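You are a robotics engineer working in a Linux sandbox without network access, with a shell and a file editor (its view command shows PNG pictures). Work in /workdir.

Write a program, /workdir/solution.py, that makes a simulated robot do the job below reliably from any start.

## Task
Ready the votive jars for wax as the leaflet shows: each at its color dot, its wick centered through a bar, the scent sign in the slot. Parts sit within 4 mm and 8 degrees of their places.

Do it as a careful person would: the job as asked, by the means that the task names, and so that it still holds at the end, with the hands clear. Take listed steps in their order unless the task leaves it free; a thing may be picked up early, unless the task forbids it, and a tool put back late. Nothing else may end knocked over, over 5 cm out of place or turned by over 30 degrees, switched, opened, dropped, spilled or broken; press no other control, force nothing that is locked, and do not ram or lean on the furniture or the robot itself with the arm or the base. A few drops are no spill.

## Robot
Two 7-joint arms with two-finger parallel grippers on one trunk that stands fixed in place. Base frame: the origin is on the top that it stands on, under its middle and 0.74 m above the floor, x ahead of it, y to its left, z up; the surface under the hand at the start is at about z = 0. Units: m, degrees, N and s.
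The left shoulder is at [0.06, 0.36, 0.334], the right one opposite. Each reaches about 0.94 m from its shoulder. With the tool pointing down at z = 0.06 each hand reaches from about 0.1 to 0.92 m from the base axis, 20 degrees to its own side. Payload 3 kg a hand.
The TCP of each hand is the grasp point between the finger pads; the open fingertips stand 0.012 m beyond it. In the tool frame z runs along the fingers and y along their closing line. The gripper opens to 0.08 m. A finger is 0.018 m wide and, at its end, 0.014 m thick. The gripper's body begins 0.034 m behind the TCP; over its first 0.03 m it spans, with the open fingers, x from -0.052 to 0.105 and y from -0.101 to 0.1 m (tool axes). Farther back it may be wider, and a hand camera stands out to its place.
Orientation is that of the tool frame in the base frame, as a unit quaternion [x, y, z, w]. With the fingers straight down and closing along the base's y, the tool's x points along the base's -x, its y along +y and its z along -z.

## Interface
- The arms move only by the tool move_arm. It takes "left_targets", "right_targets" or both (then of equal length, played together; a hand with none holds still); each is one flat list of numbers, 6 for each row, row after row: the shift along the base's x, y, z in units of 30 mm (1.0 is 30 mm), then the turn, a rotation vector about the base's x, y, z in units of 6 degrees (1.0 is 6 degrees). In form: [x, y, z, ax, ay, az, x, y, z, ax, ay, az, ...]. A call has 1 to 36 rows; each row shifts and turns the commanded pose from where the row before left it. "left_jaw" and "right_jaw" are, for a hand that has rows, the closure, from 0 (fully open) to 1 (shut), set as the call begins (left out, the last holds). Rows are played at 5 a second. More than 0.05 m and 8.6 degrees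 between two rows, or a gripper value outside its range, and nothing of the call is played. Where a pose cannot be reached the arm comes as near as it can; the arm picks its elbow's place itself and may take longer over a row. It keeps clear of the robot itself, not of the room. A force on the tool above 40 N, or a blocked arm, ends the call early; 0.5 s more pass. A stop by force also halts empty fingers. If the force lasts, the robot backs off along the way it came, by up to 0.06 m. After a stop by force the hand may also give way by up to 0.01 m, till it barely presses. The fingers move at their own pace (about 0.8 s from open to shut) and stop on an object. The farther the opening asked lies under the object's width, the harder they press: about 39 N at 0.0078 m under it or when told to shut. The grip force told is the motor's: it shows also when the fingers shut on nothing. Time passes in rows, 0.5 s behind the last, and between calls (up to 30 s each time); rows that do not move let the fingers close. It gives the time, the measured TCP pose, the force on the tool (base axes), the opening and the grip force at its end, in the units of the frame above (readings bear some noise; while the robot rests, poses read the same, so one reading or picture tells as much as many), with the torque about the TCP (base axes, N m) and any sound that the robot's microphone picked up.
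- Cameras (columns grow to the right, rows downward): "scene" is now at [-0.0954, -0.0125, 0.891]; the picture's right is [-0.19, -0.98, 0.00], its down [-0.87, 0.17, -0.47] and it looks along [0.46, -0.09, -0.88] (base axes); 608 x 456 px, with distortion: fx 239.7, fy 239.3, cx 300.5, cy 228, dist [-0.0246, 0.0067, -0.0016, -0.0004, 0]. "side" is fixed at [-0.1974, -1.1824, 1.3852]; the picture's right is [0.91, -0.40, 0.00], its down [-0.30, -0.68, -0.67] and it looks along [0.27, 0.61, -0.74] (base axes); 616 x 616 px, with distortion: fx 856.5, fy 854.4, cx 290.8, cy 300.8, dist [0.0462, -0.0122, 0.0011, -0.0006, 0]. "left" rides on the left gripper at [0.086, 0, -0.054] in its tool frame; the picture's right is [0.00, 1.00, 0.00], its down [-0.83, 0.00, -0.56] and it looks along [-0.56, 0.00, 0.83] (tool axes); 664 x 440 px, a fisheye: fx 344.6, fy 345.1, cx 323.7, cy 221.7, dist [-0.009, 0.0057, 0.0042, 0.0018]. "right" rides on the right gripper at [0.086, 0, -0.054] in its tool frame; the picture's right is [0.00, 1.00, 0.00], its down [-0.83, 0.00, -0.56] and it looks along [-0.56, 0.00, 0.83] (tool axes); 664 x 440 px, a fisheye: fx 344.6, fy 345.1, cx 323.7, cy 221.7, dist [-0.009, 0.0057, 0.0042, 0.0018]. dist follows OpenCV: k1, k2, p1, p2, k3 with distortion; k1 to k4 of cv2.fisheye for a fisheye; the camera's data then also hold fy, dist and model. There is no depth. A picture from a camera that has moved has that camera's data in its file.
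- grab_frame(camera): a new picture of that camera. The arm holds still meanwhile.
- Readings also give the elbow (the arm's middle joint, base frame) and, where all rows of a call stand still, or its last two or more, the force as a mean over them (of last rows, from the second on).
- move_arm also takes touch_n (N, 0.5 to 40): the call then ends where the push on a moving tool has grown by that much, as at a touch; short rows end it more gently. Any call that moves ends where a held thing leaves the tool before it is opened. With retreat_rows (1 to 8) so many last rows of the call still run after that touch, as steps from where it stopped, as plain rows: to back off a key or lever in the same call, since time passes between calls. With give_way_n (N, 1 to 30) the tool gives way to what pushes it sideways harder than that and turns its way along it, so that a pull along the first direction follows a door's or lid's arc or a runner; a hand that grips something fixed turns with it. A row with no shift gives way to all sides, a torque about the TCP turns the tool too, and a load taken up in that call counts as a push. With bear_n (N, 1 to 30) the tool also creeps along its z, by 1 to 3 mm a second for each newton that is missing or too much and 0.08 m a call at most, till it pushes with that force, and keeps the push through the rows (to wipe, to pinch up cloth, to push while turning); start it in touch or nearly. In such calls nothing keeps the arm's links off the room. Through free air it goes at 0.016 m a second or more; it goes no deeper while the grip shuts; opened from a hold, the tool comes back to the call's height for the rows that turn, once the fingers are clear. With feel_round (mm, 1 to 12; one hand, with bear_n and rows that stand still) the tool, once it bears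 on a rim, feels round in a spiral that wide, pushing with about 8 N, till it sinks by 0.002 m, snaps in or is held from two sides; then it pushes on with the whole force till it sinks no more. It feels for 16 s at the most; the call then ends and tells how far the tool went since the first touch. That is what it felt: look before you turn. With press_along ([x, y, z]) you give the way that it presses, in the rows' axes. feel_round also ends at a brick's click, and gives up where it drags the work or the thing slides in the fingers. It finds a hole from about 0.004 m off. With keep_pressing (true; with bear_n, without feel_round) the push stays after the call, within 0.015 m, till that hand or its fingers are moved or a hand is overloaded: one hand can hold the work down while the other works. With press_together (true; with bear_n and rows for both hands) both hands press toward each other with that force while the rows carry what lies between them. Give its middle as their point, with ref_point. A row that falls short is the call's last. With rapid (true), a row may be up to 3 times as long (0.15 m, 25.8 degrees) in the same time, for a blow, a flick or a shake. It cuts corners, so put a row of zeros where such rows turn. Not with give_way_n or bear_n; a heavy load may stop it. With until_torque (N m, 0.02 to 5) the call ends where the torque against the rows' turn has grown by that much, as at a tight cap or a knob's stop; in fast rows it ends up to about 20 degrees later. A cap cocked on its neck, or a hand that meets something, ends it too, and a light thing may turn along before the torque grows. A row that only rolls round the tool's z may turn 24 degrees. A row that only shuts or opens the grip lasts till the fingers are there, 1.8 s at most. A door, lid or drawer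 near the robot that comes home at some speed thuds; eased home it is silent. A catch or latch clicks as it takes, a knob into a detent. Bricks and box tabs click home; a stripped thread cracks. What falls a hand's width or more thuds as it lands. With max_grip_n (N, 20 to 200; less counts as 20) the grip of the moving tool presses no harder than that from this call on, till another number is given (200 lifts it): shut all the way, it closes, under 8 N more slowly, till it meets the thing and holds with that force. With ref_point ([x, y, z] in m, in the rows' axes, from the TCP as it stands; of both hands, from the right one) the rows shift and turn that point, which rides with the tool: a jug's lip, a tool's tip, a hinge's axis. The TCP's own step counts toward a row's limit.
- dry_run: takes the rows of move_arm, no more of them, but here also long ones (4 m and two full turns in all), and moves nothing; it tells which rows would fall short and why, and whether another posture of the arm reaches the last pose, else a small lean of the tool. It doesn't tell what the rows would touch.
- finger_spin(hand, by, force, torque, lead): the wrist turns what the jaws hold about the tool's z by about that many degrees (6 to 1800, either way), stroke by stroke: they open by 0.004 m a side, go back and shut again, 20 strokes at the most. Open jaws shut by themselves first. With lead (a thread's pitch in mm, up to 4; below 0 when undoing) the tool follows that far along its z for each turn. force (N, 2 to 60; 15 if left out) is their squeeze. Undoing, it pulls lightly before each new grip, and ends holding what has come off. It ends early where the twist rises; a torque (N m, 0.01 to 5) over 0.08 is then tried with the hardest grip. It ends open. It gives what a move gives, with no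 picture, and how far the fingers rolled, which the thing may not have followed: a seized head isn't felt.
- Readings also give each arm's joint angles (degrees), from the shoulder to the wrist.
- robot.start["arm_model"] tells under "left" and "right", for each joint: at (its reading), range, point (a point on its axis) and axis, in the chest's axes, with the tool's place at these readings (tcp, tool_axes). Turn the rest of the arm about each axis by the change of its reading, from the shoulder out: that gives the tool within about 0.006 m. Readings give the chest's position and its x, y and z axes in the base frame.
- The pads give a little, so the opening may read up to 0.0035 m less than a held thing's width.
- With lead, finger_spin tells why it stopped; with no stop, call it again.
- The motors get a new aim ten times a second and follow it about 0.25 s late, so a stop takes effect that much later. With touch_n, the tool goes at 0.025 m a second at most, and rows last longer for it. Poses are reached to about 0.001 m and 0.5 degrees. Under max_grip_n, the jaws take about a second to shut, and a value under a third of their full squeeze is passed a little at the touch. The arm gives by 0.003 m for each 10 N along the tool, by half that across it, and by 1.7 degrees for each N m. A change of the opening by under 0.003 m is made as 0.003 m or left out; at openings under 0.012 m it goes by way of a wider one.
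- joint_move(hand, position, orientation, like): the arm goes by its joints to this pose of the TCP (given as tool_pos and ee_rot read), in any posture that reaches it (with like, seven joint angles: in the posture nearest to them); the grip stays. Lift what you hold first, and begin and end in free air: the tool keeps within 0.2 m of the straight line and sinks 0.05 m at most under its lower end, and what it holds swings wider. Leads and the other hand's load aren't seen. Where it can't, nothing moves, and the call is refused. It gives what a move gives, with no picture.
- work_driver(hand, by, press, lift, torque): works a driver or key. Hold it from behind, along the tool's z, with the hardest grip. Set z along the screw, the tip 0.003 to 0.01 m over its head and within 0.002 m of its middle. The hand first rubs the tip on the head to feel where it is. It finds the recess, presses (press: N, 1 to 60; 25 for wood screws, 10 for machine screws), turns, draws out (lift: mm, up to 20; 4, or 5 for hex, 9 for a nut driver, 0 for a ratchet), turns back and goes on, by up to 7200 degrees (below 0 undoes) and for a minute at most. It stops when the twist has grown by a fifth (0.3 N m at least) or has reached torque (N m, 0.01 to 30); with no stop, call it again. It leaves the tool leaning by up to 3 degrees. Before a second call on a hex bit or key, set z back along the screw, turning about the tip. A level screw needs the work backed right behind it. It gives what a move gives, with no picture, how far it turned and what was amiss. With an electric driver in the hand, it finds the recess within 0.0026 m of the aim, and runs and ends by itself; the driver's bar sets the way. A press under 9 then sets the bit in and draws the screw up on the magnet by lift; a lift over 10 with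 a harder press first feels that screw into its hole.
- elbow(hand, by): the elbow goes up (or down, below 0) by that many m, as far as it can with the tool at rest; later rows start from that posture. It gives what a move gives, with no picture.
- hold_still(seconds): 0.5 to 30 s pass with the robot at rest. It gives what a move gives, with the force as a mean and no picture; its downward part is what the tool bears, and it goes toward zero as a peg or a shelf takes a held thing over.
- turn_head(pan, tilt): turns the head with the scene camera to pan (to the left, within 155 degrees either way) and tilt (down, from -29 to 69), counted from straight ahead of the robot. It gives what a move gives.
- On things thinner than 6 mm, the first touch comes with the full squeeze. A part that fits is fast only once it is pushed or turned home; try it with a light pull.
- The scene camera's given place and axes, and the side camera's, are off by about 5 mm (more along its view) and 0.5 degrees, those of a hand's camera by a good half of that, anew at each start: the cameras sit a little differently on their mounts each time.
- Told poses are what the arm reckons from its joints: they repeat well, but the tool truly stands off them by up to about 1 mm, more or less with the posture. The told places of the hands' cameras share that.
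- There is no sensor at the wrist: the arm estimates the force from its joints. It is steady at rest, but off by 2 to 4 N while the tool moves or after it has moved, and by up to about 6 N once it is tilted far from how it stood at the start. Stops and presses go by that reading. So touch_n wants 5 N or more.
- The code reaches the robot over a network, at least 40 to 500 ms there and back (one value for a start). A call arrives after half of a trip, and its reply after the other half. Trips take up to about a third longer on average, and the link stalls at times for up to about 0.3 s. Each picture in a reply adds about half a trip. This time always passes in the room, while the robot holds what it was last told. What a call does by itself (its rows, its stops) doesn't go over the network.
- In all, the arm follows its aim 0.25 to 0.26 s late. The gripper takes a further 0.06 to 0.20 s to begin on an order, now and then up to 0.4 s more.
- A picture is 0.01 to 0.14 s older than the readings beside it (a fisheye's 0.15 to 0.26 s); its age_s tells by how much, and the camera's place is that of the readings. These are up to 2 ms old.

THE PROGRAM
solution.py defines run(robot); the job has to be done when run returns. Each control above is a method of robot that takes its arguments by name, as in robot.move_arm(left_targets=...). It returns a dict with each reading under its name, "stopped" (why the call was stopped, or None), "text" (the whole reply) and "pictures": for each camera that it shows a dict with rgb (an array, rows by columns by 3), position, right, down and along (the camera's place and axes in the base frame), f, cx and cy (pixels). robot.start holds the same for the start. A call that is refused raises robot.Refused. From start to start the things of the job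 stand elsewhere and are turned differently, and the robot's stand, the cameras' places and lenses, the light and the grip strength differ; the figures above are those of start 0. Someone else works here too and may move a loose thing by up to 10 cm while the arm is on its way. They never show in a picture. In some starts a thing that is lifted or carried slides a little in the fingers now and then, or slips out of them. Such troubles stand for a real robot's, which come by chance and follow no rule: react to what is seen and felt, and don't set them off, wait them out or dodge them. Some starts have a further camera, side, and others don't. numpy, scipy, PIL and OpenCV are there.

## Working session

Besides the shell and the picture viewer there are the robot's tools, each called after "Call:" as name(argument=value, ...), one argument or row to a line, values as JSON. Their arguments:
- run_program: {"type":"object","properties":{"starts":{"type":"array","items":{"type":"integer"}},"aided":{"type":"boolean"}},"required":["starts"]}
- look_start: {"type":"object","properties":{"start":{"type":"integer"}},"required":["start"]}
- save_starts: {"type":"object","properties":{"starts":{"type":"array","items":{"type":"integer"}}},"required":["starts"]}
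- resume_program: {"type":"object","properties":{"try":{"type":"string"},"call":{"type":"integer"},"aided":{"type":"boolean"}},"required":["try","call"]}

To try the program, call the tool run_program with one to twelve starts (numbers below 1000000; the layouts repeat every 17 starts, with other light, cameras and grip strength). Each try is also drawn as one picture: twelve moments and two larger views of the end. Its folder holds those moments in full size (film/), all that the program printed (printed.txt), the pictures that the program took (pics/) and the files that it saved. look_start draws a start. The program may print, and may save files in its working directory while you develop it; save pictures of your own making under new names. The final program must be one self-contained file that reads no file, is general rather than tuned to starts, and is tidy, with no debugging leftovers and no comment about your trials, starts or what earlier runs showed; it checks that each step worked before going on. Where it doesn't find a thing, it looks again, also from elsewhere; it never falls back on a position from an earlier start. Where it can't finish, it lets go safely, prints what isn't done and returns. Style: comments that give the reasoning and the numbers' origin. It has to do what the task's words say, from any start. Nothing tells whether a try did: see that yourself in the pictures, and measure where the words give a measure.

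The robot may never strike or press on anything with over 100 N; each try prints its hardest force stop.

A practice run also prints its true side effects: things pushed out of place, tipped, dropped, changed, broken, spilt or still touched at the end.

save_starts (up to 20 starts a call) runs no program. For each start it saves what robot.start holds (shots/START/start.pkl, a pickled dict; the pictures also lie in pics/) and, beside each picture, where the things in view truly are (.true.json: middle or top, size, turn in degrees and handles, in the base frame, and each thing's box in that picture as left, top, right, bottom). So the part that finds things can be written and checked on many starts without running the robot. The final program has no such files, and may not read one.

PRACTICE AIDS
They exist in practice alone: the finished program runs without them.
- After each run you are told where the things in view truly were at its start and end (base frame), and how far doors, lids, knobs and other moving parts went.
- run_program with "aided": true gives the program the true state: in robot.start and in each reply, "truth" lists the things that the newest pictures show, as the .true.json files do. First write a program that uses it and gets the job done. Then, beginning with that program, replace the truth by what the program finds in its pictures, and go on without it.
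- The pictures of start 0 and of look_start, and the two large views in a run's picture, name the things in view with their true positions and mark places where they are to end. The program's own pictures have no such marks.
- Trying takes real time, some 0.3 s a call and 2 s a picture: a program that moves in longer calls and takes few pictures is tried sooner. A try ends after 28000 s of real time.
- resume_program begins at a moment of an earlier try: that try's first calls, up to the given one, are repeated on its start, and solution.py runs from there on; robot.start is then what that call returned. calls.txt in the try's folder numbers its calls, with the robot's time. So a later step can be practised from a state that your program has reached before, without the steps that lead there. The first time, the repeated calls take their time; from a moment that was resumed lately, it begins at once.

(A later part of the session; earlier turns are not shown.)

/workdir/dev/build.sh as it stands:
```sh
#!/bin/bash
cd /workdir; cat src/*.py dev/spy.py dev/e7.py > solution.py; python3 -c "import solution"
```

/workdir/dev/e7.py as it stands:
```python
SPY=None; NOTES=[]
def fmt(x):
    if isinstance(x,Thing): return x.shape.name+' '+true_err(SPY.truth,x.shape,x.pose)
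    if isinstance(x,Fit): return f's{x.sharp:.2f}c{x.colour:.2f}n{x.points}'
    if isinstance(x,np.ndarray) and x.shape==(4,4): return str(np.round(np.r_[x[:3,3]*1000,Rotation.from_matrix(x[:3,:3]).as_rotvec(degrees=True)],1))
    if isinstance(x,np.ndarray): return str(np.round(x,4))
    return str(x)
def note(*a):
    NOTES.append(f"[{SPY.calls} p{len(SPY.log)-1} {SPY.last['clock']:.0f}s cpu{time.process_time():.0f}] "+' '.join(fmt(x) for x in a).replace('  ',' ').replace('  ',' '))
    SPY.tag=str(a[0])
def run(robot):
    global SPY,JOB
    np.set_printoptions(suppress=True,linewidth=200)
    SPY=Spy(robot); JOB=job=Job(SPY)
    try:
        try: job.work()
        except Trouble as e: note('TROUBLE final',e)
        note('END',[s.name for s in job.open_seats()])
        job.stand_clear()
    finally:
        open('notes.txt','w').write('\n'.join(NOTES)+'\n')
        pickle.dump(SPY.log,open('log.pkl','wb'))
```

```bash
cd /workdir; cat src/60_bench.py
```

```text
# ----------------------------------------------------------------------------
# The bench: what is known about the things, and looking for them
# ----------------------------------------------------------------------------

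class Thing:
    def __init__(self, shape, pose):
        self.shape, self.pose = shape, pose
        self.is_vouched = False     # seen just now from several sides
        self.is_doubtful = False    # it may have fallen, so it isn't sure which way up it is

    def solids(self, pad=0.0):
        return placed(self.shape.solids, self.pose, pad)

    @property
    def middle(self):
        return apply(self.pose, self.shape.middle)

    @property
    def points(self):
        return apply(self.pose, self.shape.outline[:, POINT])


# A pose of an arm's tool for looking at something, and the direction of that look.
Viewpoint = collections.namedtuple("Viewpoint", "merit arm pose ray")

STOCK = {**dict.fromkeys(JARS.values(), 1), BLOCK: 1, SIGN: 1, BAR: 3, WICK: 3}
TABLE = box((-2, 2), (-2, 2), (-1, 0))
# Where things may be that have not been seen. The leaflet is 0.27 m high.
ANY_PART = box((-2, 2), (-2, 2), (-1, PARTS_HEIGHT))
ANY_LEAFLET = box((0.42, 2), (-2, 2), (-1, 0.28))
# The tray is screwed to the table, so the room is told from it: the wall, and a shelf on that.
BACK_WALL = [box((0.42, 2), (-2, 2), (-1, 2)), box((0.27, 2), (-2, 2), (0.76, 2))]
# The leaflet and the supplies stand behind the parts. One that isn't found keeps its side shut.
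PROPS = {LEAFLET: box((0.1, 0.45), (-0.4, 0.4), (0, 0.28)),
         WAX_BOX: box((0.26, 0.45), (0.3, 0.9), (0, 0.15)),
         TIN: box((0.29, 0.45), (-0.9, -0.3), (0, 0.12))}


class Bench:
    def __init__(self, robot):
        self.robot, self.readings = robot, robot.start
        self.arms = [Arm(self, hand) for hand in HANDS]
        self.things, self.unseen = [], []
        self.tray, self.lost, self.ever_lost, self.shut_off = None, [], set(), []
        self.known_ys = [y for arm in self.arms for y in (arm.pose[1, 3], arm.model.shoulder[1])]

    def other(self, arm):
        return self.arms[1 - self.arms.index(arm)]

    def all(self, shape):
        return [thing for thing in self.things if thing.shape is shape]

    @contextlib.contextmanager
    def imagining(self, things):
        """For planning ahead: as if these were the things on the table."""
        real, self.things = self.things, things
        try:
            yield
        finally:
            self.things = real

    def solids(self, but=(), pad=0.0):
        return [solid for thing in self.things if thing not in but for solid in thing.solids(pad)]

    def surroundings(self, but=()):
        """Everything but the arms. The room beside the table is unknown, so the arms keep
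        within a hand's width and a bit of where things or the robot are known to stand."""
        sides = [box((-2, 2), (max(self.known_ys) + 0.21, 3), (-1, 2)),
                 box((-2, 2), (-3, min(self.known_ys) - 0.24), (-1, 2))]
        wall = placed(BACK_WALL, self.tray.pose if self.tray else shift(0.3))
        return ([TABLE] + wall + sides + self.unseen + self.shut_off
                + placed(HEAD_POST, np.eye(4), 0.008) + self.solids(but))

    def obstacles(self, arm, but=(), parked=False):
        """What an arm has to keep clear of, with the other arm as it stands or parked."""
        other = self.other(arm)
        links = other.parked_solids if parked else other.own_solids()
        return (self.surroundings([*but, arm.load]) + placed(links, np.eye(4), 0.012)
                + placed(other.model.pedestal, np.eye(4), 0.005))

    def look_from(self, arm, pose):
        """A view from that pose of the tool or a little above, or None where there is no way."""
        self.other(arm).park()
        for rise in (0, 0.06):
            with contextlib.suppress(NoWay):
                arm.travel(shift(z=rise) @ pose, 0.0)
                return arm.look()
        return None

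    def overview(self, arm, offset=0.0):
        """From 0.44 m a picture spans the table's middle, or one side's back, far or near part."""
        side = arm.model.shoulder[1]
        places = ((0.34, 0, 34), (0.34, 1.3 * side, -16), (0.36, 1.15 * side, 14), (0.33, side, 42))
        views = [self.look_from(arm, arm.pose_to_see((x, y - np.sign(side) * offset, 0.44), 0, 0, pitch))
                 for x, y, pitch in places]
        return [view for view in views if view]

    def clear_the_view(self):
        """Both hands go straight up, then to their parking places, the outer one first."""
        for arm in self.arms:
            arm.slide(shift(z=max(0, 0.32 - arm.pose[2, 3])) @ arm.pose)
        arms = sorted(self.arms, key=lambda arm: -abs(arm.pose[1, 3]))
        try:
            arms[0].park()
        except NoWay:
            arms.reverse()
            arms[0].park()
        arms[1].park()

    def find_tray(self, arm, views):
        for offset in (0.1, -0.1, None):
            fits = [fit for view in views for fit in search(TRAY, [view], [])]
            if fits or offset is None:
                break
            views = self.overview(arm, offset)
        if not fits:
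            raise Trouble("the tray was not found")
        self.tray = Thing(TRAY, max(fits, key=evidence).pose)
        self.things.append(self.tray)

    def calibrate(self, arm, views):
        """Finds how the camera truly sits on its hand, from views of the tray from all round."""
        middle = apply(self.tray.pose, (0, 0, TRAY_TOP))
        reach, inward = heading(middle - arm.model.shoulder), -np.sign(arm.model.shoulder[1])
        close = [self.look_from(arm, arm.pose_to_see(middle, 0.27, reach + inward * yaw, pitch))
                 for yaw, pitch in ((-60, 30), (0, 0), (60, 30), (120, 20))]
        views = views + [view for view in close if view]
        fit = fit_outline(TRAY, self.tray.pose, views, [], np.array([.01, .01, .0003, .05, .05, 3]),
                          reaches=(10, 7, 4, 3, 2, 2), camera=arm.camera)
        if fit.sharp < 0.7:
            raise Trouble(f"the {arm.hand} camera's views of the tray do not agree")
        self.tray.pose = shift(*fit.pose[:2, 3]) @ turn("z", heading(fit.pose[:3, 0]))
        return views

    def find_leaflet(self, views):
        """It stands behind the tray and faces the robot."""
        poses = np.array([self.tray.pose @ shift(x, y) @ turn("z", yaw)
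                          for x in np.arange(0.08, 0.3, 0.015) for y in np.arange(-0.24, 0.25, 0.03)
                          for yaw in range(-32, 33, 4)])
        patches = [Patches(view, LEAFLET.colour, self.solids()) for view in views]
        best = poses[np.argsort(-colour_scores(LEAFLET, poses, patches, 0.01))[:6]]
        slack = flat_slack(LEAFLET, best[0], 0.012, 3)
        fit = fit_outline(LEAFLET, climb(LEAFLET, best, patches, slack), views,
                          self.solids(), slack)
        if is_sure(fit):
            self.things.append(Thing(LEAFLET, fit.pose))
        return is_sure(fit)

    def find_supplies(self, views):
        for shape in (WAX_BOX, TIN):
            zone = PROPS[shape].at(self.tray.pose)
            fits = search(shape, views, self.solids(), area=lambda points: zone.distance(points) < 0.1)
            self.things += [Thing(shape, fit.pose) for fit in fits]
        self.shut_off = [zone.at(self.tray.pose) for shape, zone in PROPS.items()
                         if not self.all(shape)]

    def find_sign_in_block(self, views):
        for block in self.all(BLOCK):
            pose = block.pose @ shift(z=SIGN_IN_BLOCK)
            fit = fit_outline(SIGN, pose, views, self.solids(), np.array([1e-3] * 3 + [1, 1, 1]))
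            if fit.sharp > 0.4 and fit.colour > 0.1:
                return [fit]
        return []

    def missing(self):
        return {shape: count - len(self.all(shape)) for shape, count in STOCK.items()
                if len(self.all(shape)) < count}

    def add(self, shape, fits, views):
        for fit in fits:
            pose = fit.pose
            if shape is SIGN:
                pose = SIGN.nearest(sprig_up(pose, views, self.solids()), SIGN_FACING)
            self.things.append(Thing(shape, pose))
            self.things[-1].is_doubtful = shape in self.ever_lost or pose[2, 2] < 0.95
            self.known_ys += [pose[1, 3]] if shape.grips else []
            note('found', self.things[-1], fit)

    def add_missing(self, views, near=None):
        """Looks for what is missing on the table and, near a point, in any attitude."""
        for shape, count in self.missing().items():
            fits = self.find_sign_in_block(views) if shape is SIGN else []
            fits = fits or search(shape, views, self.solids() + self.shut_off, count)
            poor = [fit for fit in fits if fit.sharp < 0.8 and near is not None]
            self.add(shape, [fit for fit in fits if fit.sharp >= 0.8 or near is None], views)
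            if near is not None and shape in self.missing():
                # It may lie on the tray, or in or behind a jar.
                masks = self.solids([self.tray, *self.jars()])
                walls = [solid for jar in self.jars() for solid in placed(JAR_WALL, jar.pose)]
                fallen = search_anyhow(shape, views, [TABLE, *masks, *walls, *self.tray.solids()],
                                       masks, near)
                self.add(shape, sorted(poor + fallen, key=evidence)[-1:], views)

    def survey(self):
        """Finds the tray and all that stands round it; returns the tray's pose and the views."""
        self.things, self.tray, self.unseen = [], None, [ANY_PART, ANY_LEAFLET]
        self.clear_the_view()
        views, close = [], []
        for arm in self.arms[::-1]:
            own = self.overview(arm)
            if not self.tray:
                self.find_tray(arm, own)
            views += own
            if not self.all(LEAFLET) and self.find_leaflet(views):
                self.unseen = [ANY_PART]
            close += self.calibrate(arm, own)[len(own):]
        for leaflet in self.all(LEAFLET):
            leaflet.pose = fit_outline(LEAFLET, leaflet.pose, views + close, self.tray.solids(),
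                                       flat_slack(LEAFLET, leaflet.pose, 0.01, 2)).pose
        self.find_supplies(views)
        self.add_missing(views)
        self.unseen = []
        return self.tray.pose, views + close

    def screens_of(self, thing):
        """What can hide a thing. One that is in a jar shows through the jar's mouth."""
        around = [jar for jar in self.jars() if jar is not thing
                  and min(jar.solids()[0].distance(solid.pose[:3, 3]) for solid in thing.solids()) < 0]
        return self.solids([thing] + around) + [
            solid for jar in around for solid in placed(JAR_WALL, jar.pose)]

    def viewpoints(self, thing):
        """Poses of the arms from which a thing would show, with the other arm parked."""
        points, result = apply(thing.pose, thing.shape.outline[::3, POINT]), []
        screens = self.screens_of(thing) + HEAD_POST
        screens += [solid for arm in self.arms for solid in arm.model.pedestal]
        for arm in self.arms:
            reach = heading(thing.middle - arm.model.shoulder)
            poses = np.array([arm.pose_to_see(thing.middle, distance, reach + yaw, pitch)
                              for distance in (0.24, 0.3, 0.37) for pitch in (-20, 0, 20, 40)
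                              for yaw in range(-150, 151, 25)])
            ease, gaps = arm.judge(poses, HAND_BODY + fingers(0), self.obstacles(arm, parked=True))
            for index in np.flatnonzero((gaps > 0.02) & (ease > 0.2)):
                eye = (poses[index] @ arm.mount)[:3, 3]
                share = 1 - hidden_from(eye, points, screens).mean()
                merit = share - norm(eye - thing.middle) - 0.2 * (1 - ease[index])
                result.append(Viewpoint(merit, arm, poses[index], unit(thing.middle - eye)))
        return result

    def views_of(self, thing, count):
        """Views of a thing, or of where it was, from directions far apart."""
        viewpoints, views = self.viewpoints(thing), []

        def merit(point):
            angles = [angle_between(point.ray, thing.middle - view.pose[:3, 3]) for view in views]
            return (point.merit + min(angles + [50]) / 60 - 0.3 * apart(point.pose, point.arm.pose)[0]
                    - 0.3 * (not self.other(point.arm).is_parked))

        for _ in range(count):
            tries = (self.look_from(point.arm, point.pose)
                     for point in sorted(viewpoints, key=merit, reverse=True)[:6])
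            views += list(itertools.islice(filter(None, tries), 1))
        return views

    def refit(self, thing, views):
        """Fits a thing anew where it should be, and keeps the pose if the fit is sure."""
        shape, pose, solids = thing.shape, thing.pose, self.screens_of(thing)
        # What a view leaves open, such as a thin thing's distance, stays as it was known.
        fit = first = fit_outline(shape, pose, views, solids, flat_slack(shape, pose, 0.0015, 1.5),
                                  reaches=(6, 4, 3, 2))
        if fit.sharp < 0.85:
            moved_fit = follow(shape, pose, views, solids, flat_slack(shape, pose, 0.005, 5))
            moved_fit = settled(shape, likeliest(fit, moved_fit), views, solids)
            fit = moved_fit if quality(moved_fit) > 0.95 else fit
        if is_sure(fit):
            thing.pose = shape.nearest(fit.pose, pose)
        note('refit', thing, first, '' if fit is first else fit, '' if is_sure(fit) else 'GONE' if is_gone(fit) else 'UNSURE')
        return fit

    def lose(self, thing):
        self.things.remove(thing)
        self.lost.append(thing)
        self.ever_lost.add(thing.shape)

    def check(self, things, views, strict=False):
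        """Refits the things that the views should show; tells whether none of them is lost.

        A thing is lost if it is plainly gone. With strict, any doubt is enough, unless
        it has just been seen from several sides.
        """
        count = len(self.lost)
        for thing in things:
            near = [view for view in views if norm(thing.middle - view.pose[:3, 3]) < 0.45]
            shows = near and rate(thing.shape, thing.pose, near, self.screens_of(thing)).points > 20
            must_show = strict and not thing.is_vouched
            if shows or must_show:
                fit = self.refit(thing, near or views)
                if not is_sure(fit) and (must_show or is_gone(fit)):
                    self.lose(thing)
        return len(self.lost) == count

    def parts(self):
        return [thing for thing in self.things if thing.shape.grips]

    def jars(self):
        return [thing for thing in self.things if thing.shape in JARS.values()]

    def is_over_tray(self, point):
        return self.tray.solids()[0].distance(np.r_[point[:2], TRAY_TOP / 2]) < 0

    def on_table(self):
        return [thing for thing in self.parts() if not self.is_over_tray(thing.middle)]

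    def tray_shift(self, view):
        """How the tray stands in a close view, against where the survey has it."""
        fit = fit_outline(TRAY, self.tray.pose, [view], self.solids([self.tray]),
                          np.array([0.001, 0.001, 0.0005, 0.05, 0.05, 0.1]))
        note('tray', fit, np.round((fit.pose - self.tray.pose)[:3, 3] * 1000, 1))
        return fit.pose @ inverse(self.tray.pose) if fit.sharp > 0.6 and fit.points > 25 else np.eye(4)

    def look_round(self, thing):
        """Looks from four sides at a thing or its last place, for all that may have moved."""
        views = self.views_of(thing, 4)
        if not views:
            return
        self.check([other for other in self.parts() if norm(other.middle - thing.middle) < 0.2],
                   views)
        for each in list(self.lost):
            if each.shape in self.missing() and is_sure(self.refit(each, views)):
                each.is_vouched = True
                self.lost.remove(each)
                self.things.append(each)
        self.add_missing(views, thing.middle)

    def find_lost(self):
        """Looks for missing parts round where they were, then on the tray, then all over."""
        for arm in self.arms:
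            arm.rise_clear()
        self.unseen = [ANY_PART]
        while self.lost:
            thing = self.lost[0]
            if thing.shape in self.missing():
                self.look_round(thing)
            self.lost = [each for each in self.lost if each is not thing]
        for offset in (0.12, None, -0.08, 0):
            if self.missing() and offset is None:
                self.look_round(self.tray)
            elif self.missing():
                self.add_missing([view for arm in self.arms for view in self.overview(arm, offset)])
        self.unseen = []
```

```bash
cd /workdir; cp -r src src_v5; dev/build.sh; wc -l solution.py; cat dev/sum.py
```

```text
2430 solution.py
# compact summary of run folders
import sys,re,glob
for d in sys.argv[1:]:
    for f in sorted(glob.glob(f'/workdir/runs/{d}*/notes.txt'),key=lambda f:int(re.search(r'start(\d+)',f).group(1))):
        L=open(f).read().splitlines(); print('==',f.split('/')[-2],'plans',sum(' plan ' in l for l in L))
        for l in L:
            bad=any(k in l for k in ('TROUBLE','noway','UNSURE','END','TRUE')) or ('SLID' in l and 'load2' not in l)
            m=re.search(r'err\[([^\]]*)\]',l)
            if m and max(abs(float(x)) for x in m.group(1).split())>3: bad=True
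            if bad: print('  ',re.sub(r' cpu\d+','',l)[:150])
```

Call:
run_program(
  starts=[34,35,36,37,45,46],
  aided=true,
)

```text
start 34: the program ran to its end; ended at 721 s after 442 calls; force stops 0; side effects: none; picture: runs/024_start34/film.png
truly, at the start (base frame, m): amber votive jar middle [0.437, 0.102, 0.031], turned -127.0 degrees; tabbed wick middle [0.215, -0.281, 0.045], turned -99.0 degrees; wick bar middle [0.391, -0.345, 0.007], turned -16.0 degrees; green votive jar middle [0.487, 0.253, 0.031], turned -95.0 degrees; tabbed wick middle [0.319, -0.404, 0.045], turned -128.0 degrees; wick bar middle [0.471, -0.432, 0.007], turned -48.0 degrees; blue votive jar middle [0.238, 0.131, 0.031], turned -57.0 degrees; tabbed wick middle [0.195, -0.4, 0.006], turned -110.0 degrees; wick bar middle [0.438, -0.507, 0.007], turned 6.0 degrees; scent sign middle [0.548, -0.323, 0.038], turned -95.0 degrees; leaflet middle [0.64, 0.004, 0.133], turned -87.0 degrees; sign block middle [0.548, -0.323, 0.013], turned -95.0 degrees; scent oil tin middle [0.699, -0.62, 0.055], turned 0.0 degrees
truly, at the end (base frame, m): amber votive jar middle [0.349, -0.021, 0.041], turned -126.0 degrees; tabbed wick middle [0.35, -0.021, 0.063], turned -123.0 degrees; wick bar middle [0.348, -0.22, 0.075], turned 0.0 degrees; green votive jar middle [0.349, -0.121, 0.041], turned 148.0 degrees; tabbed wick middle [0.35, -0.121, 0.063], turned -173.0 degrees; wick bar middle [0.349, -0.02, 0.075], turned 0.0 degrees; blue votive jar middle [0.349, -0.221, 0.041], turned -88.0 degrees; tabbed wick middle [0.348, -0.221, 0.063], turned 80.0 degrees; wick bar middle [0.349, -0.12, 0.075], turned 0.0 degrees; scent sign middle [0.407, -0.121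, 0.04], turned -90.0 degrees

start 35: the program ran to its end; ended at 705 s after 443 calls; force stops 0; side effects: none; picture: runs/024_start35/film.png
truly, at the start (base frame, m): amber votive jar middle [0.169, -0.034, 0.031], turned 176.0 degrees; tabbed wick middle [0.183, -0.389, 0.045], turned -88.0 degrees; wick bar middle [0.484, -0.375, 0.007], turned 22.0 degrees; green votive jar middle [0.515, 0.101, 0.031], turned 23.0 degrees; tabbed wick middle [0.381, -0.517, 0.045], turned -88.0 degrees; wick bar middle [0.324, -0.464, 0.007], turned 14.0 degrees; blue votive jar middle [0.106, 0.154, 0.031], turned 42.0 degrees; tabbed wick middle [0.221, -0.458, 0.045], turned -86.0 degrees; wick bar middle [0.565, -0.509, 0.007], turned -80.0 degrees; scent sign middle [0.462, -0.492, 0.038], turned -82.0 degrees; leaflet middle [0.645, -0.22, 0.133], turned -91.0 degrees; sign block middle [0.462, -0.492, 0.013], turned -82.0 degrees
truly, at the end (base frame, m): amber votive jar middle [0.349, -0.12, 0.041], turned -169.0 degrees; tabbed wick middle [0.35, -0.319, 0.063], turned -86.0 degrees; wick bar middle [0.349, -0.22, 0.075], turned 0.0 degrees; green votive jar middle [0.349, -0.221, 0.041], turned 22.0 degrees; tabbed wick middle [0.349, -0.22, 0.063], turned -82.0 degrees; wick bar middle [0.349, -0.12, 0.075], turned 0.0 degrees; blue votive jar middle [0.349, -0.319, 0.041], turned 27.0 degrees; tabbed wick middle [0.348, -0.121, 0.063], turned -118.0 degrees; wick bar middle [0.349, -0.318, 0.075], turned 0.0 degrees; scent sign middle [0.407, -0.219, 0.04], turned -90.0 degrees
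Trying again, since the sign can't be brought to its place as it is held.

start 36: the program ran to its end; ended at 547 s after 328 calls; force stops 0; side effects: none; picture: runs/024_start36/film.png
truly, at the start (base frame, m): amber votive jar middle [0.186, -0.054, 0.031], turned 157.0 degrees; tabbed wick middle [0.301, -0.397, 0.045], turned -78.0 degrees; wick bar middle [0.387, -0.343, 0.007], turned 148.0 degrees; green votive jar middle [0.314, 0.146, 0.031], turned -28.0 degrees; tabbed wick middle [0.262, -0.275, 0.045], turned -93.0 degrees; wick bar middle [0.384, -0.405, 0.007], turned -8.0 degrees; blue votive jar middle [0.223, 0.276, 0.031], turned 103.0 degrees; tabbed wick middle [0.337, -0.509, 0.045], turned -98.0 degrees; wick bar middle [0.407, -0.526, 0.007], turned 62.0 degrees; scent sign middle [0.509, -0.395, 0.038], turned -96.0 degrees; leaflet middle [0.644, -0.032, 0.133], turned -91.0 degrees; sign block middle [0.509, -0.395, 0.013], turned -96.0 degrees; scent oil tin middle [0.699, -0.62, 0.055], turned 0.0 degrees
truly, at the end (base frame, m): amber votive jar middle [0.349, -0.021, 0.041], turned 156.0 degrees; tabbed wick middle [0.35, -0.021, 0.063], turned -80.0 degrees; wick bar middle [0.349, -0.22, 0.075], turned -180.0 degrees; green votive jar middle [0.35, -0.12, 0.041], turned -28.0 degrees; tabbed wick middle [0.349, -0.119, 0.063], turned -98.0 degrees; wick bar middle [0.35, -0.021, 0.075], turned 0.0 degrees; blue votive jar middle [0.348, -0.22, 0.041], turned 149.0 degrees; tabbed wick middle [0.349, -0.219, 0.063], turned -82.0 degrees; wick bar middle [0.349, -0.12, 0.075], turned 0.0 degrees; scent sign middle [0.407, -0.121, 0.04], turned -90.0 degrees

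start 37: the program ran to its end; ended at 708 s after 456 calls; force stops 0; side effects: none; picture: runs/024_start37/film.png
truly, at the start (base frame, m): amber votive jar middle [0.2, 0.231, 0.031], turned 97.0 degrees; tabbed wick middle [0.266, -0.172, 0.045], turned -83.0 degrees; wick bar middle [0.348, -0.226, 0.007], turned 19.0 degrees; green votive jar middle [0.535, 0.245, 0.031], turned 94.0 degrees; tabbed wick middle [0.21, -0.3, 0.045], turned -118.0 degrees; wick bar middle [0.354, -0.309, 0.007], turned 13.0 degrees; blue votive jar middle [0.438, 0.325, 0.031], turned 43.0 degrees; tabbed wick middle [0.263, -0.235, 0.045], turned -86.0 degrees; wick bar middle [0.467, -0.413, 0.007], turned -9.0 degrees; scent sign middle [0.458, -0.292, 0.038], turned -70.0 degrees; leaflet middle [0.625, -0.106, 0.133], turned -96.0 degrees; scent oil tin middle [0.699, -0.52, 0.055], turned 0.0 degrees; sign block middle [0.458, -0.292, 0.013], turned -70.0 degrees
truly, at the end (base frame, m): amber votive jar middle [0.349, 0.079, 0.041], turned 97.0 degrees; tabbed wick middle [0.35, 0.079, 0.063], turned -92.0 degrees; wick bar middle [0.349, 0.08, 0.075], turned -180.0 degrees; green votive jar middle [0.35, -0.02, 0.041], turned 93.0 degrees; tabbed wick middle [0.35, -0.021, 0.063], turned -68.0 degrees; wick bar middle [0.35, -0.121, 0.075], turned 0.0 degrees; blue votive jar middle [0.35, -0.12, 0.041], turned 29.0 degrees; tabbed wick middle [0.35, -0.12, 0.063], turned -96.0 degrees; wick bar middle [0.35, -0.02, 0.075], turned 0.0 degrees; scent sign middle [0.407, -0.021, 0.04], turned -90.0 degrees

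start 45: the program ran to its end; ended at 493 s after 358 calls; force stops 0; side effects: none; picture: runs/024_start45/film.png
truly, at the start (base frame, m): amber votive jar middle [0.257, 0.135, 0.031], turned -116.0 degrees; tabbed wick middle [0.24, -0.262, 0.045], turned -62.0 degrees; wick bar middle [0.174, -0.183, 0.007], turned 20.0 degrees; green votive jar middle [0.296, 0.305, 0.031], turned 88.0 degrees; tabbed wick middle [0.308, -0.407, 0.045], turned -104.0 degrees; wick bar middle [0.334, -0.326, 0.007], turned 143.0 degrees; blue votive jar middle [0.096, 0.208, 0.031], turned 112.0 degrees; tabbed wick middle [0.242, -0.341, 0.045], turned -105.0 degrees; wick bar middle [0.261, -0.502, 0.007], turned 154.0 degrees; scent sign middle [0.44, -0.376, 0.038], turned -100.0 degrees; leaflet middle [0.548, -0.042, 0.133], turned -72.0 degrees; sign block middle [0.44, -0.376, 0.013], turned -100.0 degrees; scent oil tin middle [0.649, -0.57, 0.055], turned 0.0 degrees
truly, at the end (base frame, m): amber votive jar middle [0.299, 0.029, 0.041], turned -116.0 degrees; tabbed wick middle [0.299, -0.171, 0.063], turned -52.0 degrees; wick bar middle [0.3, 0.03, 0.075], turned 0.0 degrees; green votive jar middle [0.299, -0.07, 0.041], turned 88.0 degrees; tabbed wick middle [0.298, 0.029, 0.063], turned -105.0 degrees; wick bar middle [0.3, -0.171, 0.075], turned 180.0 degrees; blue votive jar middle [0.299, -0.17, 0.041], turned 127.0 degrees; tabbed wick middle [0.299, -0.07, 0.063], turned -113.0 degrees; wick bar middle [0.299, -0.069, 0.075], turned 180.0 degrees; scent sign middle [0.358, -0.069, 0.04], turned -90.0 degrees

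start 46: the program ran to its end; ended at 512 s after 338 calls; force stops 0; side effects: none; picture: runs/024_start46/film.png
truly, at the start (base frame, m): amber votive jar middle [0.285, 0.526, 0.031], turned 2.0 degrees; tabbed wick middle [0.22, 0.068, 0.045], turned -110.0 degrees; wick bar middle [0.332, 0.069, 0.007], turned 5.0 degrees; green votive jar middle [0.375, 0.553, 0.031], turned 69.0 degrees; tabbed wick middle [0.142, 0.057, 0.045], turned -91.0 degrees; wick bar middle [0.351, -0.026, 0.007], turned -24.0 degrees; blue votive jar middle [0.165, 0.523, 0.031], turned 14.0 degrees; tabbed wick middle [0.157, -0.056, 0.045], turned -56.0 degrees; wick bar middle [0.455, -0.061, 0.007], turned 156.0 degrees; scent sign middle [0.54, 0.018, 0.038], turned -105.0 degrees; sign block middle [0.54, 0.018, 0.013], turned -105.0 degrees; leaflet middle [0.588, 0.308, 0.133], turned -82.0 degrees; scent oil tin middle [0.699, -0.22, 0.055], turned 0.0 degrees; soy wax box middle [0.689, 0.78, 0.07], turned -84.0 degrees
truly, at the end (base frame, m): amber votive jar middle [0.349, 0.381, 0.041], turned 2.0 degrees; tabbed wick middle [0.35, 0.18, 0.063], turned -116.0 degrees; wick bar middle [0.35, 0.379, 0.075], turned -179.0 degrees; green votive jar middle [0.35, 0.281, 0.041], turned 69.0 degrees; tabbed wick middle [0.349, 0.38, 0.063], turned 128.0 degrees; wick bar middle [0.349, 0.28, 0.075], turned 0.0 degrees; blue votive jar middle [0.349, 0.179, 0.041], turned -46.0 degrees; tabbed wick middle [0.349, 0.28, 0.063], turned -7.0 degrees; wick bar middle [0.349, 0.18, 0.075], turned 180.0 degrees; scent sign middle [0.408, 0.279, 0.04], turned -90.0 degrees
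```

```bash
cd /workdir; python3 dev/sum.py 024; echo; grep -n "sign" runs/024_start35/notes.txt | cut -c1-220 | tail -40
```

```text
== 024_start34 plans 14
   [82 p17 134s] load wick err[ 0.2 -3.5 -0.2] t0/0 s0.90c0.18n49 [ 0.4 -1.5 0.1 0.2 0.5 -0.1] 0.0029
   [131 p26 234s] refit wick err[-3.1 -4.4 -0.4] t95/96 s0.74c0.10n42 s0.93c0.10n42 
   [136 p27 241s] load wick err[-3.1 -4.9 -0.6] t95/96 s0.76c0.47n17 [-0.1 -1.5 -0.1 -0. 0.1 -0. ] 0.002
   [140 p28 249s] load wick err[-1.1 -0.9 -4.8] t0/0 s1.00c1.00n17 [ 0.5 -0.1 0.4 0.1 -0.3 0.2] 0.002
   [153 p30 270s] refit amber jar err[ 0.6 -72.2 1.9] t0/0 s0.12c0.05n81 GONE
   [170 p34 302s] refit amber jar err[ 0.6 -72.2 1.9] t0/0 s0.12c-0.01n474 GONE
   [190 p38 337s] load amber jar err[ 2.6 -0.5 7.9] t6/0 s0.57c0.98n108 SLID [-2.1 -0.7 4.2 -0.1 -6. -0. ] 0.0532
   [194 p39 342s] load amber jar err[ 0.7 -0.2 1.4] t6/6 s0.94c0.29n106 SLID [-2.6 -0.1 5.5 0.3 6. 0.1] 0.0532
   [219 p44 375s] load green jar err[ 0.2 -1. 2.3] t0/0 s0.97c0.64n100 SLID [-1.9 -0.8 0.1 -0. -0.2 -0. ] 0.053
   [317 p64 532s] load wick err[-1. -2.5 -1.3] t0/0 s0.96c0.49n48 SLID [ 0.4 -1.6 1.4 -0.1 -0. 0. ] 0.0031
   [440 p89 716s] END []
== 024_start35 plans 12
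   [351 p66 561s] refit sign err[ 0.4 -3. -5.6] y-1.2 t0/9 s0.79c0.85n43 
   [377 p72 607s] load sign err[ 0.7 5.7 -4.3] y0.5 t12/10 s0.90c0.89n41 SLID [ 2.8 1.2 3.6 0.3 2.1 -0. ] 0.0041
   [381 p73 611s] load sign err[ 1.5 9.8 -11.7] y0.0 t3/2 s1.00c0.94n42 SLID [ 4.2 0.1 3.3 0.2 2.8 -0.1] 0.0041
   [385 p74 614s] load sign err[ 1.2 13.7 -18.1] y0.1 t5/5 s0.76c0.92n38 SLID [ 2.7 0.1 4.1 -0.1 4.9 0. ] 0.0041
   [385 p74 614s] TROUBLE the sign can't be brought to its place as it is held
   [389 p75 621s] load sign err[ 12.1 0.1 -19.8] y-0.4 t0/10 s0.32c0.40n38 [ 0.1 0.1 0.1 -0.2 0.1 0.1] 0.0041
   [441 p84 697s] END []
== 024_start36 plans 10
   [82 p17 139s] load amber jar err[-0.6 -1.2 0.7] t0/0 s0.94c0.64n101 SLID [ 1.8 -1. 0.3 -0.2 -0.2 -0.1] 0.0533
   [326 p67 541s] END []
== 024_start37 plans 11
   [156 p32 260s] load wick err[-1. -1.9 -0.8] t0/0 s0.96c0.76n45 SLID [ 0.6 -1.6 1.6 0.1 0.1 -0. ] 0.003
   [180 p37 298s] load wick err[-1.5 0.2 1.1] t1/0 s0.91c0.66n46 SLID [ 3.2 -1.4 0.3 0.3 -0.9 0.1] 0.003
   [231 p47 380s] load bar err[-0.6 -0.8 0.7] y0.2 t0/0 s0.92c0.93n51 SLID [ 1.4 -1.5 0.4 -0. 0.4 0.1] 0.0171
   [338 p64 544s] refit sign err[-1. 2.2 -5.7] y0.4 t0/10 s0.94c0.79n70 
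   [364 p70 589s] load sign err[-0.7 -0.6 -0. ] y-0.4 t9/10 s0.96c0.84n54 SLID [ 1. -1.6 0.4 -0.5 1.1 -0.1] 0.0042
   [454 p76 703s] END []
== 024_start45 plans 10
   [262 p54 374s] load bar err[-0.4 -0.7 3.4] y-0.2 t0/1 s0.98c0.98n48 [-0. 0. -0.1 -0. 0.1 -0. ] 0.0169
   [356 p68 489s] END []
== 024_start46 plans 11
   [205 p42 316s] refit bar err[68.6 57.5 0. ] y-0.7 t0/0 s0.00c-0.00n58 GONE
   [222 p46 335s] refit bar err[68.6 57.5 0. ] y-0.7 t0/0 s0.03c0.00n263 GONE
   [336 p69 506s] END []

4:[72 p15 97s cpu13] found sign block err[ 0.4 -0.9 -0.3] y-0.3 t0/0 s0.89c0.65n257
5:[72 p15 97s cpu13] found sign err[ 0.3 -0.3 -0.4] y-0.6 t0/0 s0.92c0.68n157
48:[150 p31 250s cpu41] refit sign err[-0.1 -0.1 -0.5] y-0.4 t0/0 s1.00c1.00n27 
103:[242 p51 404s cpu49] refit sign err[-0. 0.2 -0.4] y0.1 t0/0 s0.96c0.79n23 
126:[283 p60 470s cpu51] plan sign 2.21 right [ 0.4664 -0.523 0.0685 98.1797 -29.9431 0.071 ] -> [ 0.4077 -0.2198 0.01 ]
127:[288 p61 478s cpu51] refit sign err[-0.1 0.6 -0.1] y-0.5 t0/0 s0.93c0.92n42 
128:[292 p62 484s cpu51] refit sign err[0.5 0.7 0.3] y-0.7 t0/0 s0.89c0.94n28 
130:[297 p63 492s cpu51] load sign err[-0.8 2.4 -0.6] y0.2 t0/0 s0.96c0.95n49 [0.5 0.2 0.2 0.1 0.4 0.2] 0.0043
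132:[301 p64 498s cpu52] load sign err[-0.5 2.2 0.1] y-0.3 t0/0 s0.91c0.79n35 [-0.1 -0. -0.1 -0.1 0.1 0.4] 0.0043
161:[341 p65 547s cpu52] load sign err[-0.4 2.2 0.5] y-0.1 t0/0 s0.86c0.78n35 [-0.1 -0. 0.1 -0.1 0.2 0. ] 0.0043
169:[351 p66 561s cpu52] refit sign err[ 0.4 -3. -5.6] y-1.2 t0/9 s0.79c0.85n43 
173:[363 p69 582s cpu53] refit sign err[0.3 0. 1.3] y-0.8 t10/9 s0.66c0.61n144 s0.93c0.88n165 
180:[363 p69 582s cpu54] plan sign 2.36 left [ 0.4074 -0.19  0.086 -89.7344 -5.4488 0.3322] -> [ 0.4077 -0.2198 0.01 ]
181:[370 p70 596s cpu54] refit sign err[ 1. -0.1 0.5] y-0.6 t10/9 s0.94c0.72n82 
182:[373 p71 601s cpu54] refit sign err[ 0.7 -0.3 0.2] y-1.2 t10/9 s0.91c0.72n46 
185:[377 p72 607s cpu54] load sign err[ 0.7 5.7 -4.3] y0.5 t12/10 s0.90c0.89n41 SLID [ 2.8 1.2 3.6 0.3 2.1 -0. ] 0.0041
187:[381 p73 611s cpu55] load sign err[ 1.5 9.8 -11.7] y0.0 t3/2 s1.00c0.94n42 SLID [ 4.2 0.1 3.3 0.2 2.8 -0.1] 0.0041
189:[385 p74 614s cpu55] load sign err[ 1.2 13.7 -18.1] y0.1 t5/5 s0.76c0.92n38 SLID [ 2.7 0.1 4.1 -0.1 4.9 0. ] 0.0041
190:[385 p74 614s cpu55] TROUBLE the sign can't be brought to its place as it is held
192:[389 p75 621s cpu56] load sign err[ 12.1 0.1 -19.8] y-0.4 t0/10 s0.32c0.40n38 [ 0.1 0.1 0.1 -0.2 0.1 0.1] 0.0041
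197:[397 p76 632s cpu56] refit sign err[-1.2 0.9 -0.8] y-0.4 t0/0 s0.80c0.75n82 s1.00c0.86n82 
198:[397 p76 632s cpu56] plan sign 2.42 left [ 0.4549 0.0647 0.0631 179.5364 -14.9718 -0.1047] -> [ 0.4077 -0.2198 0.01 ]
199:[402 p77 636s cpu56] refit sign err[-0.9 0.8 -0.5] y-0.6 t0/0 s0.96c0.87n82 
200:[405 p78 641s cpu56] refit sign err[-0.9 0.7 0.1] y-0.6 t0/0 s0.98c0.79n45 
202:[409 p79 647s cpu57] load sign err[0.4 0.9 0.3] y0.5 t0/1 s1.00c0.88n37 [ 0. 1.3 0.1 0.5 0.1 -0.1] 0.0041
203:[413 p80 654s cpu57] load sign err[1.1 0.7 0.4] y-0.1 t0/0 s0.78c0.81n36 [-0.1 0.2 0. -0.1 0. 0. ] 0.0041
216:[429 p81 678s cpu57] refit sign err[ 0.6 0.9 -0.4] y-0.3 t0/0 s0.97c0.85n70 
220:[441 p84 697s cpu59] refit sign err[ 0.7 0.6 -0.1] y-0.3 t0/0 s0.98c0.83n132 
```

```bash
cd /workdir; sed -n 126,220p runs/024_start35/notes.txt | cut -c1-170; ls runs/024_start35/pics | tail -30
```

```text
[283 p60 470s cpu51] plan sign 2.21 right [ 0.4664 -0.523 0.0685 98.1797 -29.9431 0.071 ] -> [ 0.4077 -0.2198 0.01 ]
[288 p61 478s cpu51] refit sign err[-0.1 0.6 -0.1] y-0.5 t0/0 s0.93c0.92n42 
[292 p62 484s cpu51] refit sign err[0.5 0.7 0.3] y-0.7 t0/0 s0.89c0.94n28 
[294 p62 488s cpu51] held [-2. 0. -0.3 0. -0.3 -0. ] 0.0043
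[297 p63 492s cpu51] load sign err[-0.8 2.4 -0.6] y0.2 t0/0 s0.96c0.95n49 [0.5 0.2 0.2 0.1 0.4 0.2] 0.0043
[301 p64 498s cpu52] held? s0.91c0.79n35 2.03 s0.94c0.87n49 2.14
[301 p64 498s cpu52] load sign err[-0.5 2.2 0.1] y-0.3 t0/0 s0.91c0.79n35 [-0.1 -0. -0.1 -0.1 0.1 0.4] 0.0043
[301 p64 498s cpu52] tray s0.98c0.99n52 [-0.4 0.6 0.1]
[302 p64 500s cpu52] down [ 0.2 -1.3 23.9] None [-2.4, 0.5, -0.4]
[303 p64 501s cpu52] down [ 0.3 -0.2 22.4] None [-1.6, -2.0, -3.1]
[304 p64 503s cpu52] down [ 0.2 0. 19. ] stopped in row 4 (ri [-2.8, -1.5, 0.0]
[306 p64 505s cpu52] down [-0.5 0. 26.2] None [-1.2, -1.3, -2.6]
[307 p64 506s cpu52] down [ 0.4 -0.6 21.7] None [-2.6, -0.8, -2.4]
[308 p64 508s cpu52] down [ 0.7 -0.9 18.8] stopped in row 4 (ri [-0.6, -1.0, -2.3]
[310 p64 510s cpu52] down [ 0.2 0.6 25.4] None [-1.1, -0.9, -2.2]
[311 p64 511s cpu52] down [-0.2 -0.5 22.4] None [-1.0, -0.1, -2.9]
[312 p64 513s cpu52] down [-0.1 -0.3 18.6] stopped in row 4 (ri [-2.2, -0.3, -1.9]
[314 p64 515s cpu52] down [-0.1 -0.4 25.9] None [-1.6, 0.5, -1.5]
[315 p64 516s cpu52] down [-0.4 0.4 21.4] None [-0.9, -1.6, -0.9]
[316 p64 518s cpu52] down [ 0.3 0.2 18.9] stopped in row 4 (ri [0.2, 0.6, -1.6]
[318 p64 520s cpu52] down [ 0.2 0.6 24.7] None [-2.2, -1.4, -3.5]
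[319 p64 521s cpu52] down [ 0. -0.9 22.6] None [-3.1, -1.2, -2.1]
[320 p64 523s cpu52] down [ 0. -0.3 18.8] stopped in row 4 (ri [-2.3, 0.1, -1.5]
[322 p64 525s cpu52] down [ 0.6 -1. 25.4] None [-1.5, -0.8, -2.8]
[323 p64 526s cpu52] down [-0.4 0.3 22.5] None [-0.9, -1.9, -1.3]
[324 p64 528s cpu52] down [ 0.6 0.1 18.9] stopped in row 4 (ri [-1.9, -0.1, -0.1]
[326 p64 530s cpu52] down [ 0.1 -0.2 25.8] None [-1.5, -0.8, -2.5]
[327 p64 531s cpu52] down [-0.3 -0.3 22.1] None [-2.2, -0.1, 0.2]
[328 p64 533s cpu52] down [-0.4 0.4 18.9] stopped in row 4 (ri [-1.5, -1.8, -1.0]
[330 p64 535s cpu52] down [ 0.4 -0.4 25.9] None [-3.1, 0.2, -1.8]
[331 p64 536s cpu52] down [-0.9 -0.3 21.4] None [-1.9, -2.3, -2.4]
[332 p64 538s cpu52] down [ 0.4 0.5 18.5] stopped in row 4 (ri [0.1, -0.4, -1.1]
[334 p64 540s cpu52] down [ 0.6 -0.7 25.1] None [-1.8, -2.0, -1.9]
[335 p64 542s cpu52] down [-0.1 0.4 21.9] None [-2.6, -1.0, -0.7]
[336 p64 543s cpu52] down [-0.1 0.1 18.9] stopped in row 4 (ri [-1.8, -1.5, -1.3]
[341 p65 547s cpu52] load sign err[-0.4 2.2 0.5] y-0.1 t0/0 s0.86c0.78n35 [-0.1 -0. 0.1 -0.1 0.2 0. ] 0.0043
[341 p65 547s cpu52] tray s1.00c0.97n53 [-0.5 1. 0.4]
[342 p65 549s cpu52] down [ 0.1 -1.5 24.1] None [-1.8, -0.6, -2.3]
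[343 p65 550s cpu52] down [-0.6 -0.5 22.1] None [-0.9, 0.5, -1.2]
[344 p65 552s cpu52] down [ 0.2 -0.9 15.3] None [-3.6, -2.0, 4.7]
[345 p65 553s cpu52] down [-0.1 0.7 13.8] None [-1.6, -5.0, 2.9]
[346 p65 554s cpu52] down [ 0. -0.8 11.4] None [-2.3, -3.7, 3.5]
[347 p65 556s cpu52] down [0.7 0.4 6.4] stopped in row 5 (ri [-1.6, -3.0, -0.4]
[351 p66 561s cpu52] refit sign err[ 0.4 -3. -5.6] y-1.2 t0/9 s0.79c0.85n43 
[363 p69 582s cpu53] refit amber jar err[ 0. -0.1 1.1] t0/0 s0.79c0.31n147 
[363 p69 582s cpu53] refit green jar err[-0.7 0.6 0.8] t0/0 s0.86c0.49n195 
[363 p69 582s cpu53] refit blue jar err[-0.5 0.3 0.6] t0/0 s0.81c0.30n204 
[363 p69 582s cpu53] refit sign err[0.3 0. 1.3] y-0.8 t10/9 s0.66c0.61n144 s0.93c0.88n165 
[363 p69 582s cpu53] refit bar err[-0.4 0.6 0.8] y0.3 t0/0 s0.97c0.86n179 
[363 p69 582s cpu53] refit bar err[-0.2 0.2 0.8] y0.2 t0/0 s0.94c0.89n136 
[363 p69 582s cpu53] refit bar err[-0.3 0.2 0.8] y-0.1 t0/0 s0.93c0.81n154 
[363 p69 582s cpu54] refit wick err[-0.6 1. -0.2] t0/0 s0.84c0.14n43 
[363 p69 582s cpu54] refit wick err[-0.8 0.9 -0.2] t0/0 s0.87c0.22n62 
[363 p69 582s cpu54] refit wick err[ 0. -0.5 0.3] t0/0 s0.89c0.84n53 
[363 p69 582s cpu54] plan sign 2.36 left [ 0.4074 -0.19  0.086 -89.7344 -5.4488 0.3322] -> [ 0.4077 -0.2198 0.01 ]
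[370 p70 596s cpu54] refit sign err[ 1. -0.1 0.5] y-0.6 t10/9 s0.94c0.72n82 
[373 p71 601s cpu54] refit sign err[ 0.7 -0.3 0.2] y-1.2 t10/9 s0.91c0.72n46 
[374 p71 604s cpu54] held [ 1.7 0. -0.4 -0. -0.1 -0. ] 0.0041
[377 p72 607s cpu54] held? s0.85c0.76n39 1.56 s0.90c0.89n41 2.0
[377 p72 607s cpu54] load sign err[ 0.7 5.7 -4.3] y0.5 t12/10 s0.90c0.89n41 SLID [ 2.8 1.2 3.6 0.3 2.1 -0. ] 0.0041
[381 p73 611s cpu55] held? s0.80c0.76n40 1.36 s1.00c0.94n42 2.07
[381 p73 611s cpu55] load sign err[ 1.5 9.8 -11.7] y0.0 t3/2 s1.00c0.94n42 SLID [ 4.2 0.1 3.3 0.2 2.8 -0.1] 0.0041
[385 p74 614s cpu55] held? s0.86c0.83n42 1.47 s0.76c0.92n38 1.77
[385 p74 614s cpu55] load sign err[ 1.2 13.7 -18.1] y0.1 t5/5 s0.76c0.92n38 SLID [ 2.7 0.1 4.1 -0.1 4.9 0. ] 0.0041
[385 p74 614s cpu55] TROUBLE the sign can't be brought to its place as it is held
[389 p75 621s cpu56] held? s0.32c0.40n38 0.71 s0.45c0.45n47 1.42
[389 p75 621s cpu56] load sign err[ 12.1 0.1 -19.8] y-0.4 t0/10 s0.32c0.40n38 [ 0.1 0.1 0.1 -0.2 0.1 0.1] 0.0041
[390 p75 623s cpu56] down [-0.1 -2.5 13.3] None [0.9, 0.4, 1.4]
[391 p75 624s cpu56] down [-0.8 0.2 9.5] None [0.7, 0.9, 1.6]
[392 p75 626s cpu56] down [0.9 0. 5.1] None [0.8, 0.7, 1.1]
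[393 p75 627s cpu56] down [-0.3 -0.5 -0.6] None [0.5, -0.4, 0.9]
[397 p76 632s cpu56] refit sign err[-1.2 0.9 -0.8] y-0.4 t0/0 s0.80c0.75n82 s1.00c0.86n82 
[397 p76 632s cpu56] plan sign 2.42 left [ 0.4549 0.0647 0.0631 179.5364 -14.9718 -0.1047] -> [ 0.4077 -0.2198 0.01 ]
[402 p77 636s cpu56] refit sign err[-0.9 0.8 -0.5] y-0.6 t0/0 s0.96c0.87n82 
[405 p78 641s cpu56] refit sign err[-0.9 0.7 0.1] y-0.6 t0/0 s0.98c0.79n45 
[406 p78 644s cpu56] held [ 0.1 0. -1.1 -0. -0.3 0. ] 0.0041
[409 p79 647s cpu57] load sign err[0.4 0.9 0.3] y0.5 t0/1 s1.00c0.88n37 [ 0. 1.3 0.1 0.5 0.1 -0.1] 0.0041
[413 p80 654s cpu57] load sign err[1.1 0.7 0.4] y-0.1 t0/0 s0.78c0.81n36 [-0.1 0.2 0. -0.1 0. 0. ] 0.0041
[413 p80 654s cpu57] tray s0.90c0.93n63 [0.4 0.5 0.2]
[414 p80 657s cpu57] down [ 0.6 0.8 24.7] None [2.1, 0.0, 0.4]
[415 p80 658s cpu57] down [ 0.4 2.7 23. ] None [0.2, 0.1, -0.5]
[416 p80 660s cpu57] down [ 0.3 2.1 14. ] None [1.3, -0.5, -0.6]
[417 p80 661s cpu57] down [-0.4 4.2 14.8] None [1.6, -5.7, -1.6]
[418 p80 662s cpu57] down [ 0.1 0.4 13.5] None [-0.1, -8.3, 2.9]
[420 p80 665s cpu57] down [ 1. 3.5 26.2] None [0.8, -0.9, -1.4]
[421 p80 667s cpu57] down [-0.6 3.3 21.7] None [1.8, -1.8, 0.7]
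[422 p80 668s cpu57] down [ 0.2 1.7 14.8] None [1.0, -0.4, -0.3]
[423 p80 670s cpu57] down [ 0.3 6.3 14.9] None [2.0, -1.1, -1.1]
[424 p80 672s cpu57] down [-0.3 1. 11. ] None [0.1, -0.5, -1.2]
[425 p80 673s cpu57] down [-0.2 0.9 7.5] stopped in row 3 (le [0.4, 1.0, -1.3]
[429 p81 678s cpu57] refit sign err[ 0.6 0.9 -0.4] y-0.3 t0/0 s0.97c0.85n70 
[441 p84 697s cpu58] refit amber jar err[0.8 0.3 0. ] t0/0 s0.87c0.21n218 
[441 p84 697s cpu58] refit green jar err[0.5 1. 0.4] t0/0 s0.79c0.37n194 
[441 p84 697s cpu59] refit blue jar err[0.3 0.4 0.1] t0/0 s0.70c0.50n137 
[441 p84 697s cpu59] refit sign err[ 0.7 0.6 -0.1] y-0.3 t0/0 s0.98c0.83n132 
415_left.json
415_left.png
418_left.json
418_left.png
422_left.json
422_left.png
426_left.json
426_left.png
430_left.json
430_left.png
434_left.json
434_left.png
443_left.json
443_left.png
448_left.json
448_left.png
451_left.json
451_left.png
455_left.json
455_left.png
459_left.json
459_left.png
476_left.json
476_left.png
480_left.json
480_left.png
484_left.json
484_left.png
489_left.json
489_left.png
```

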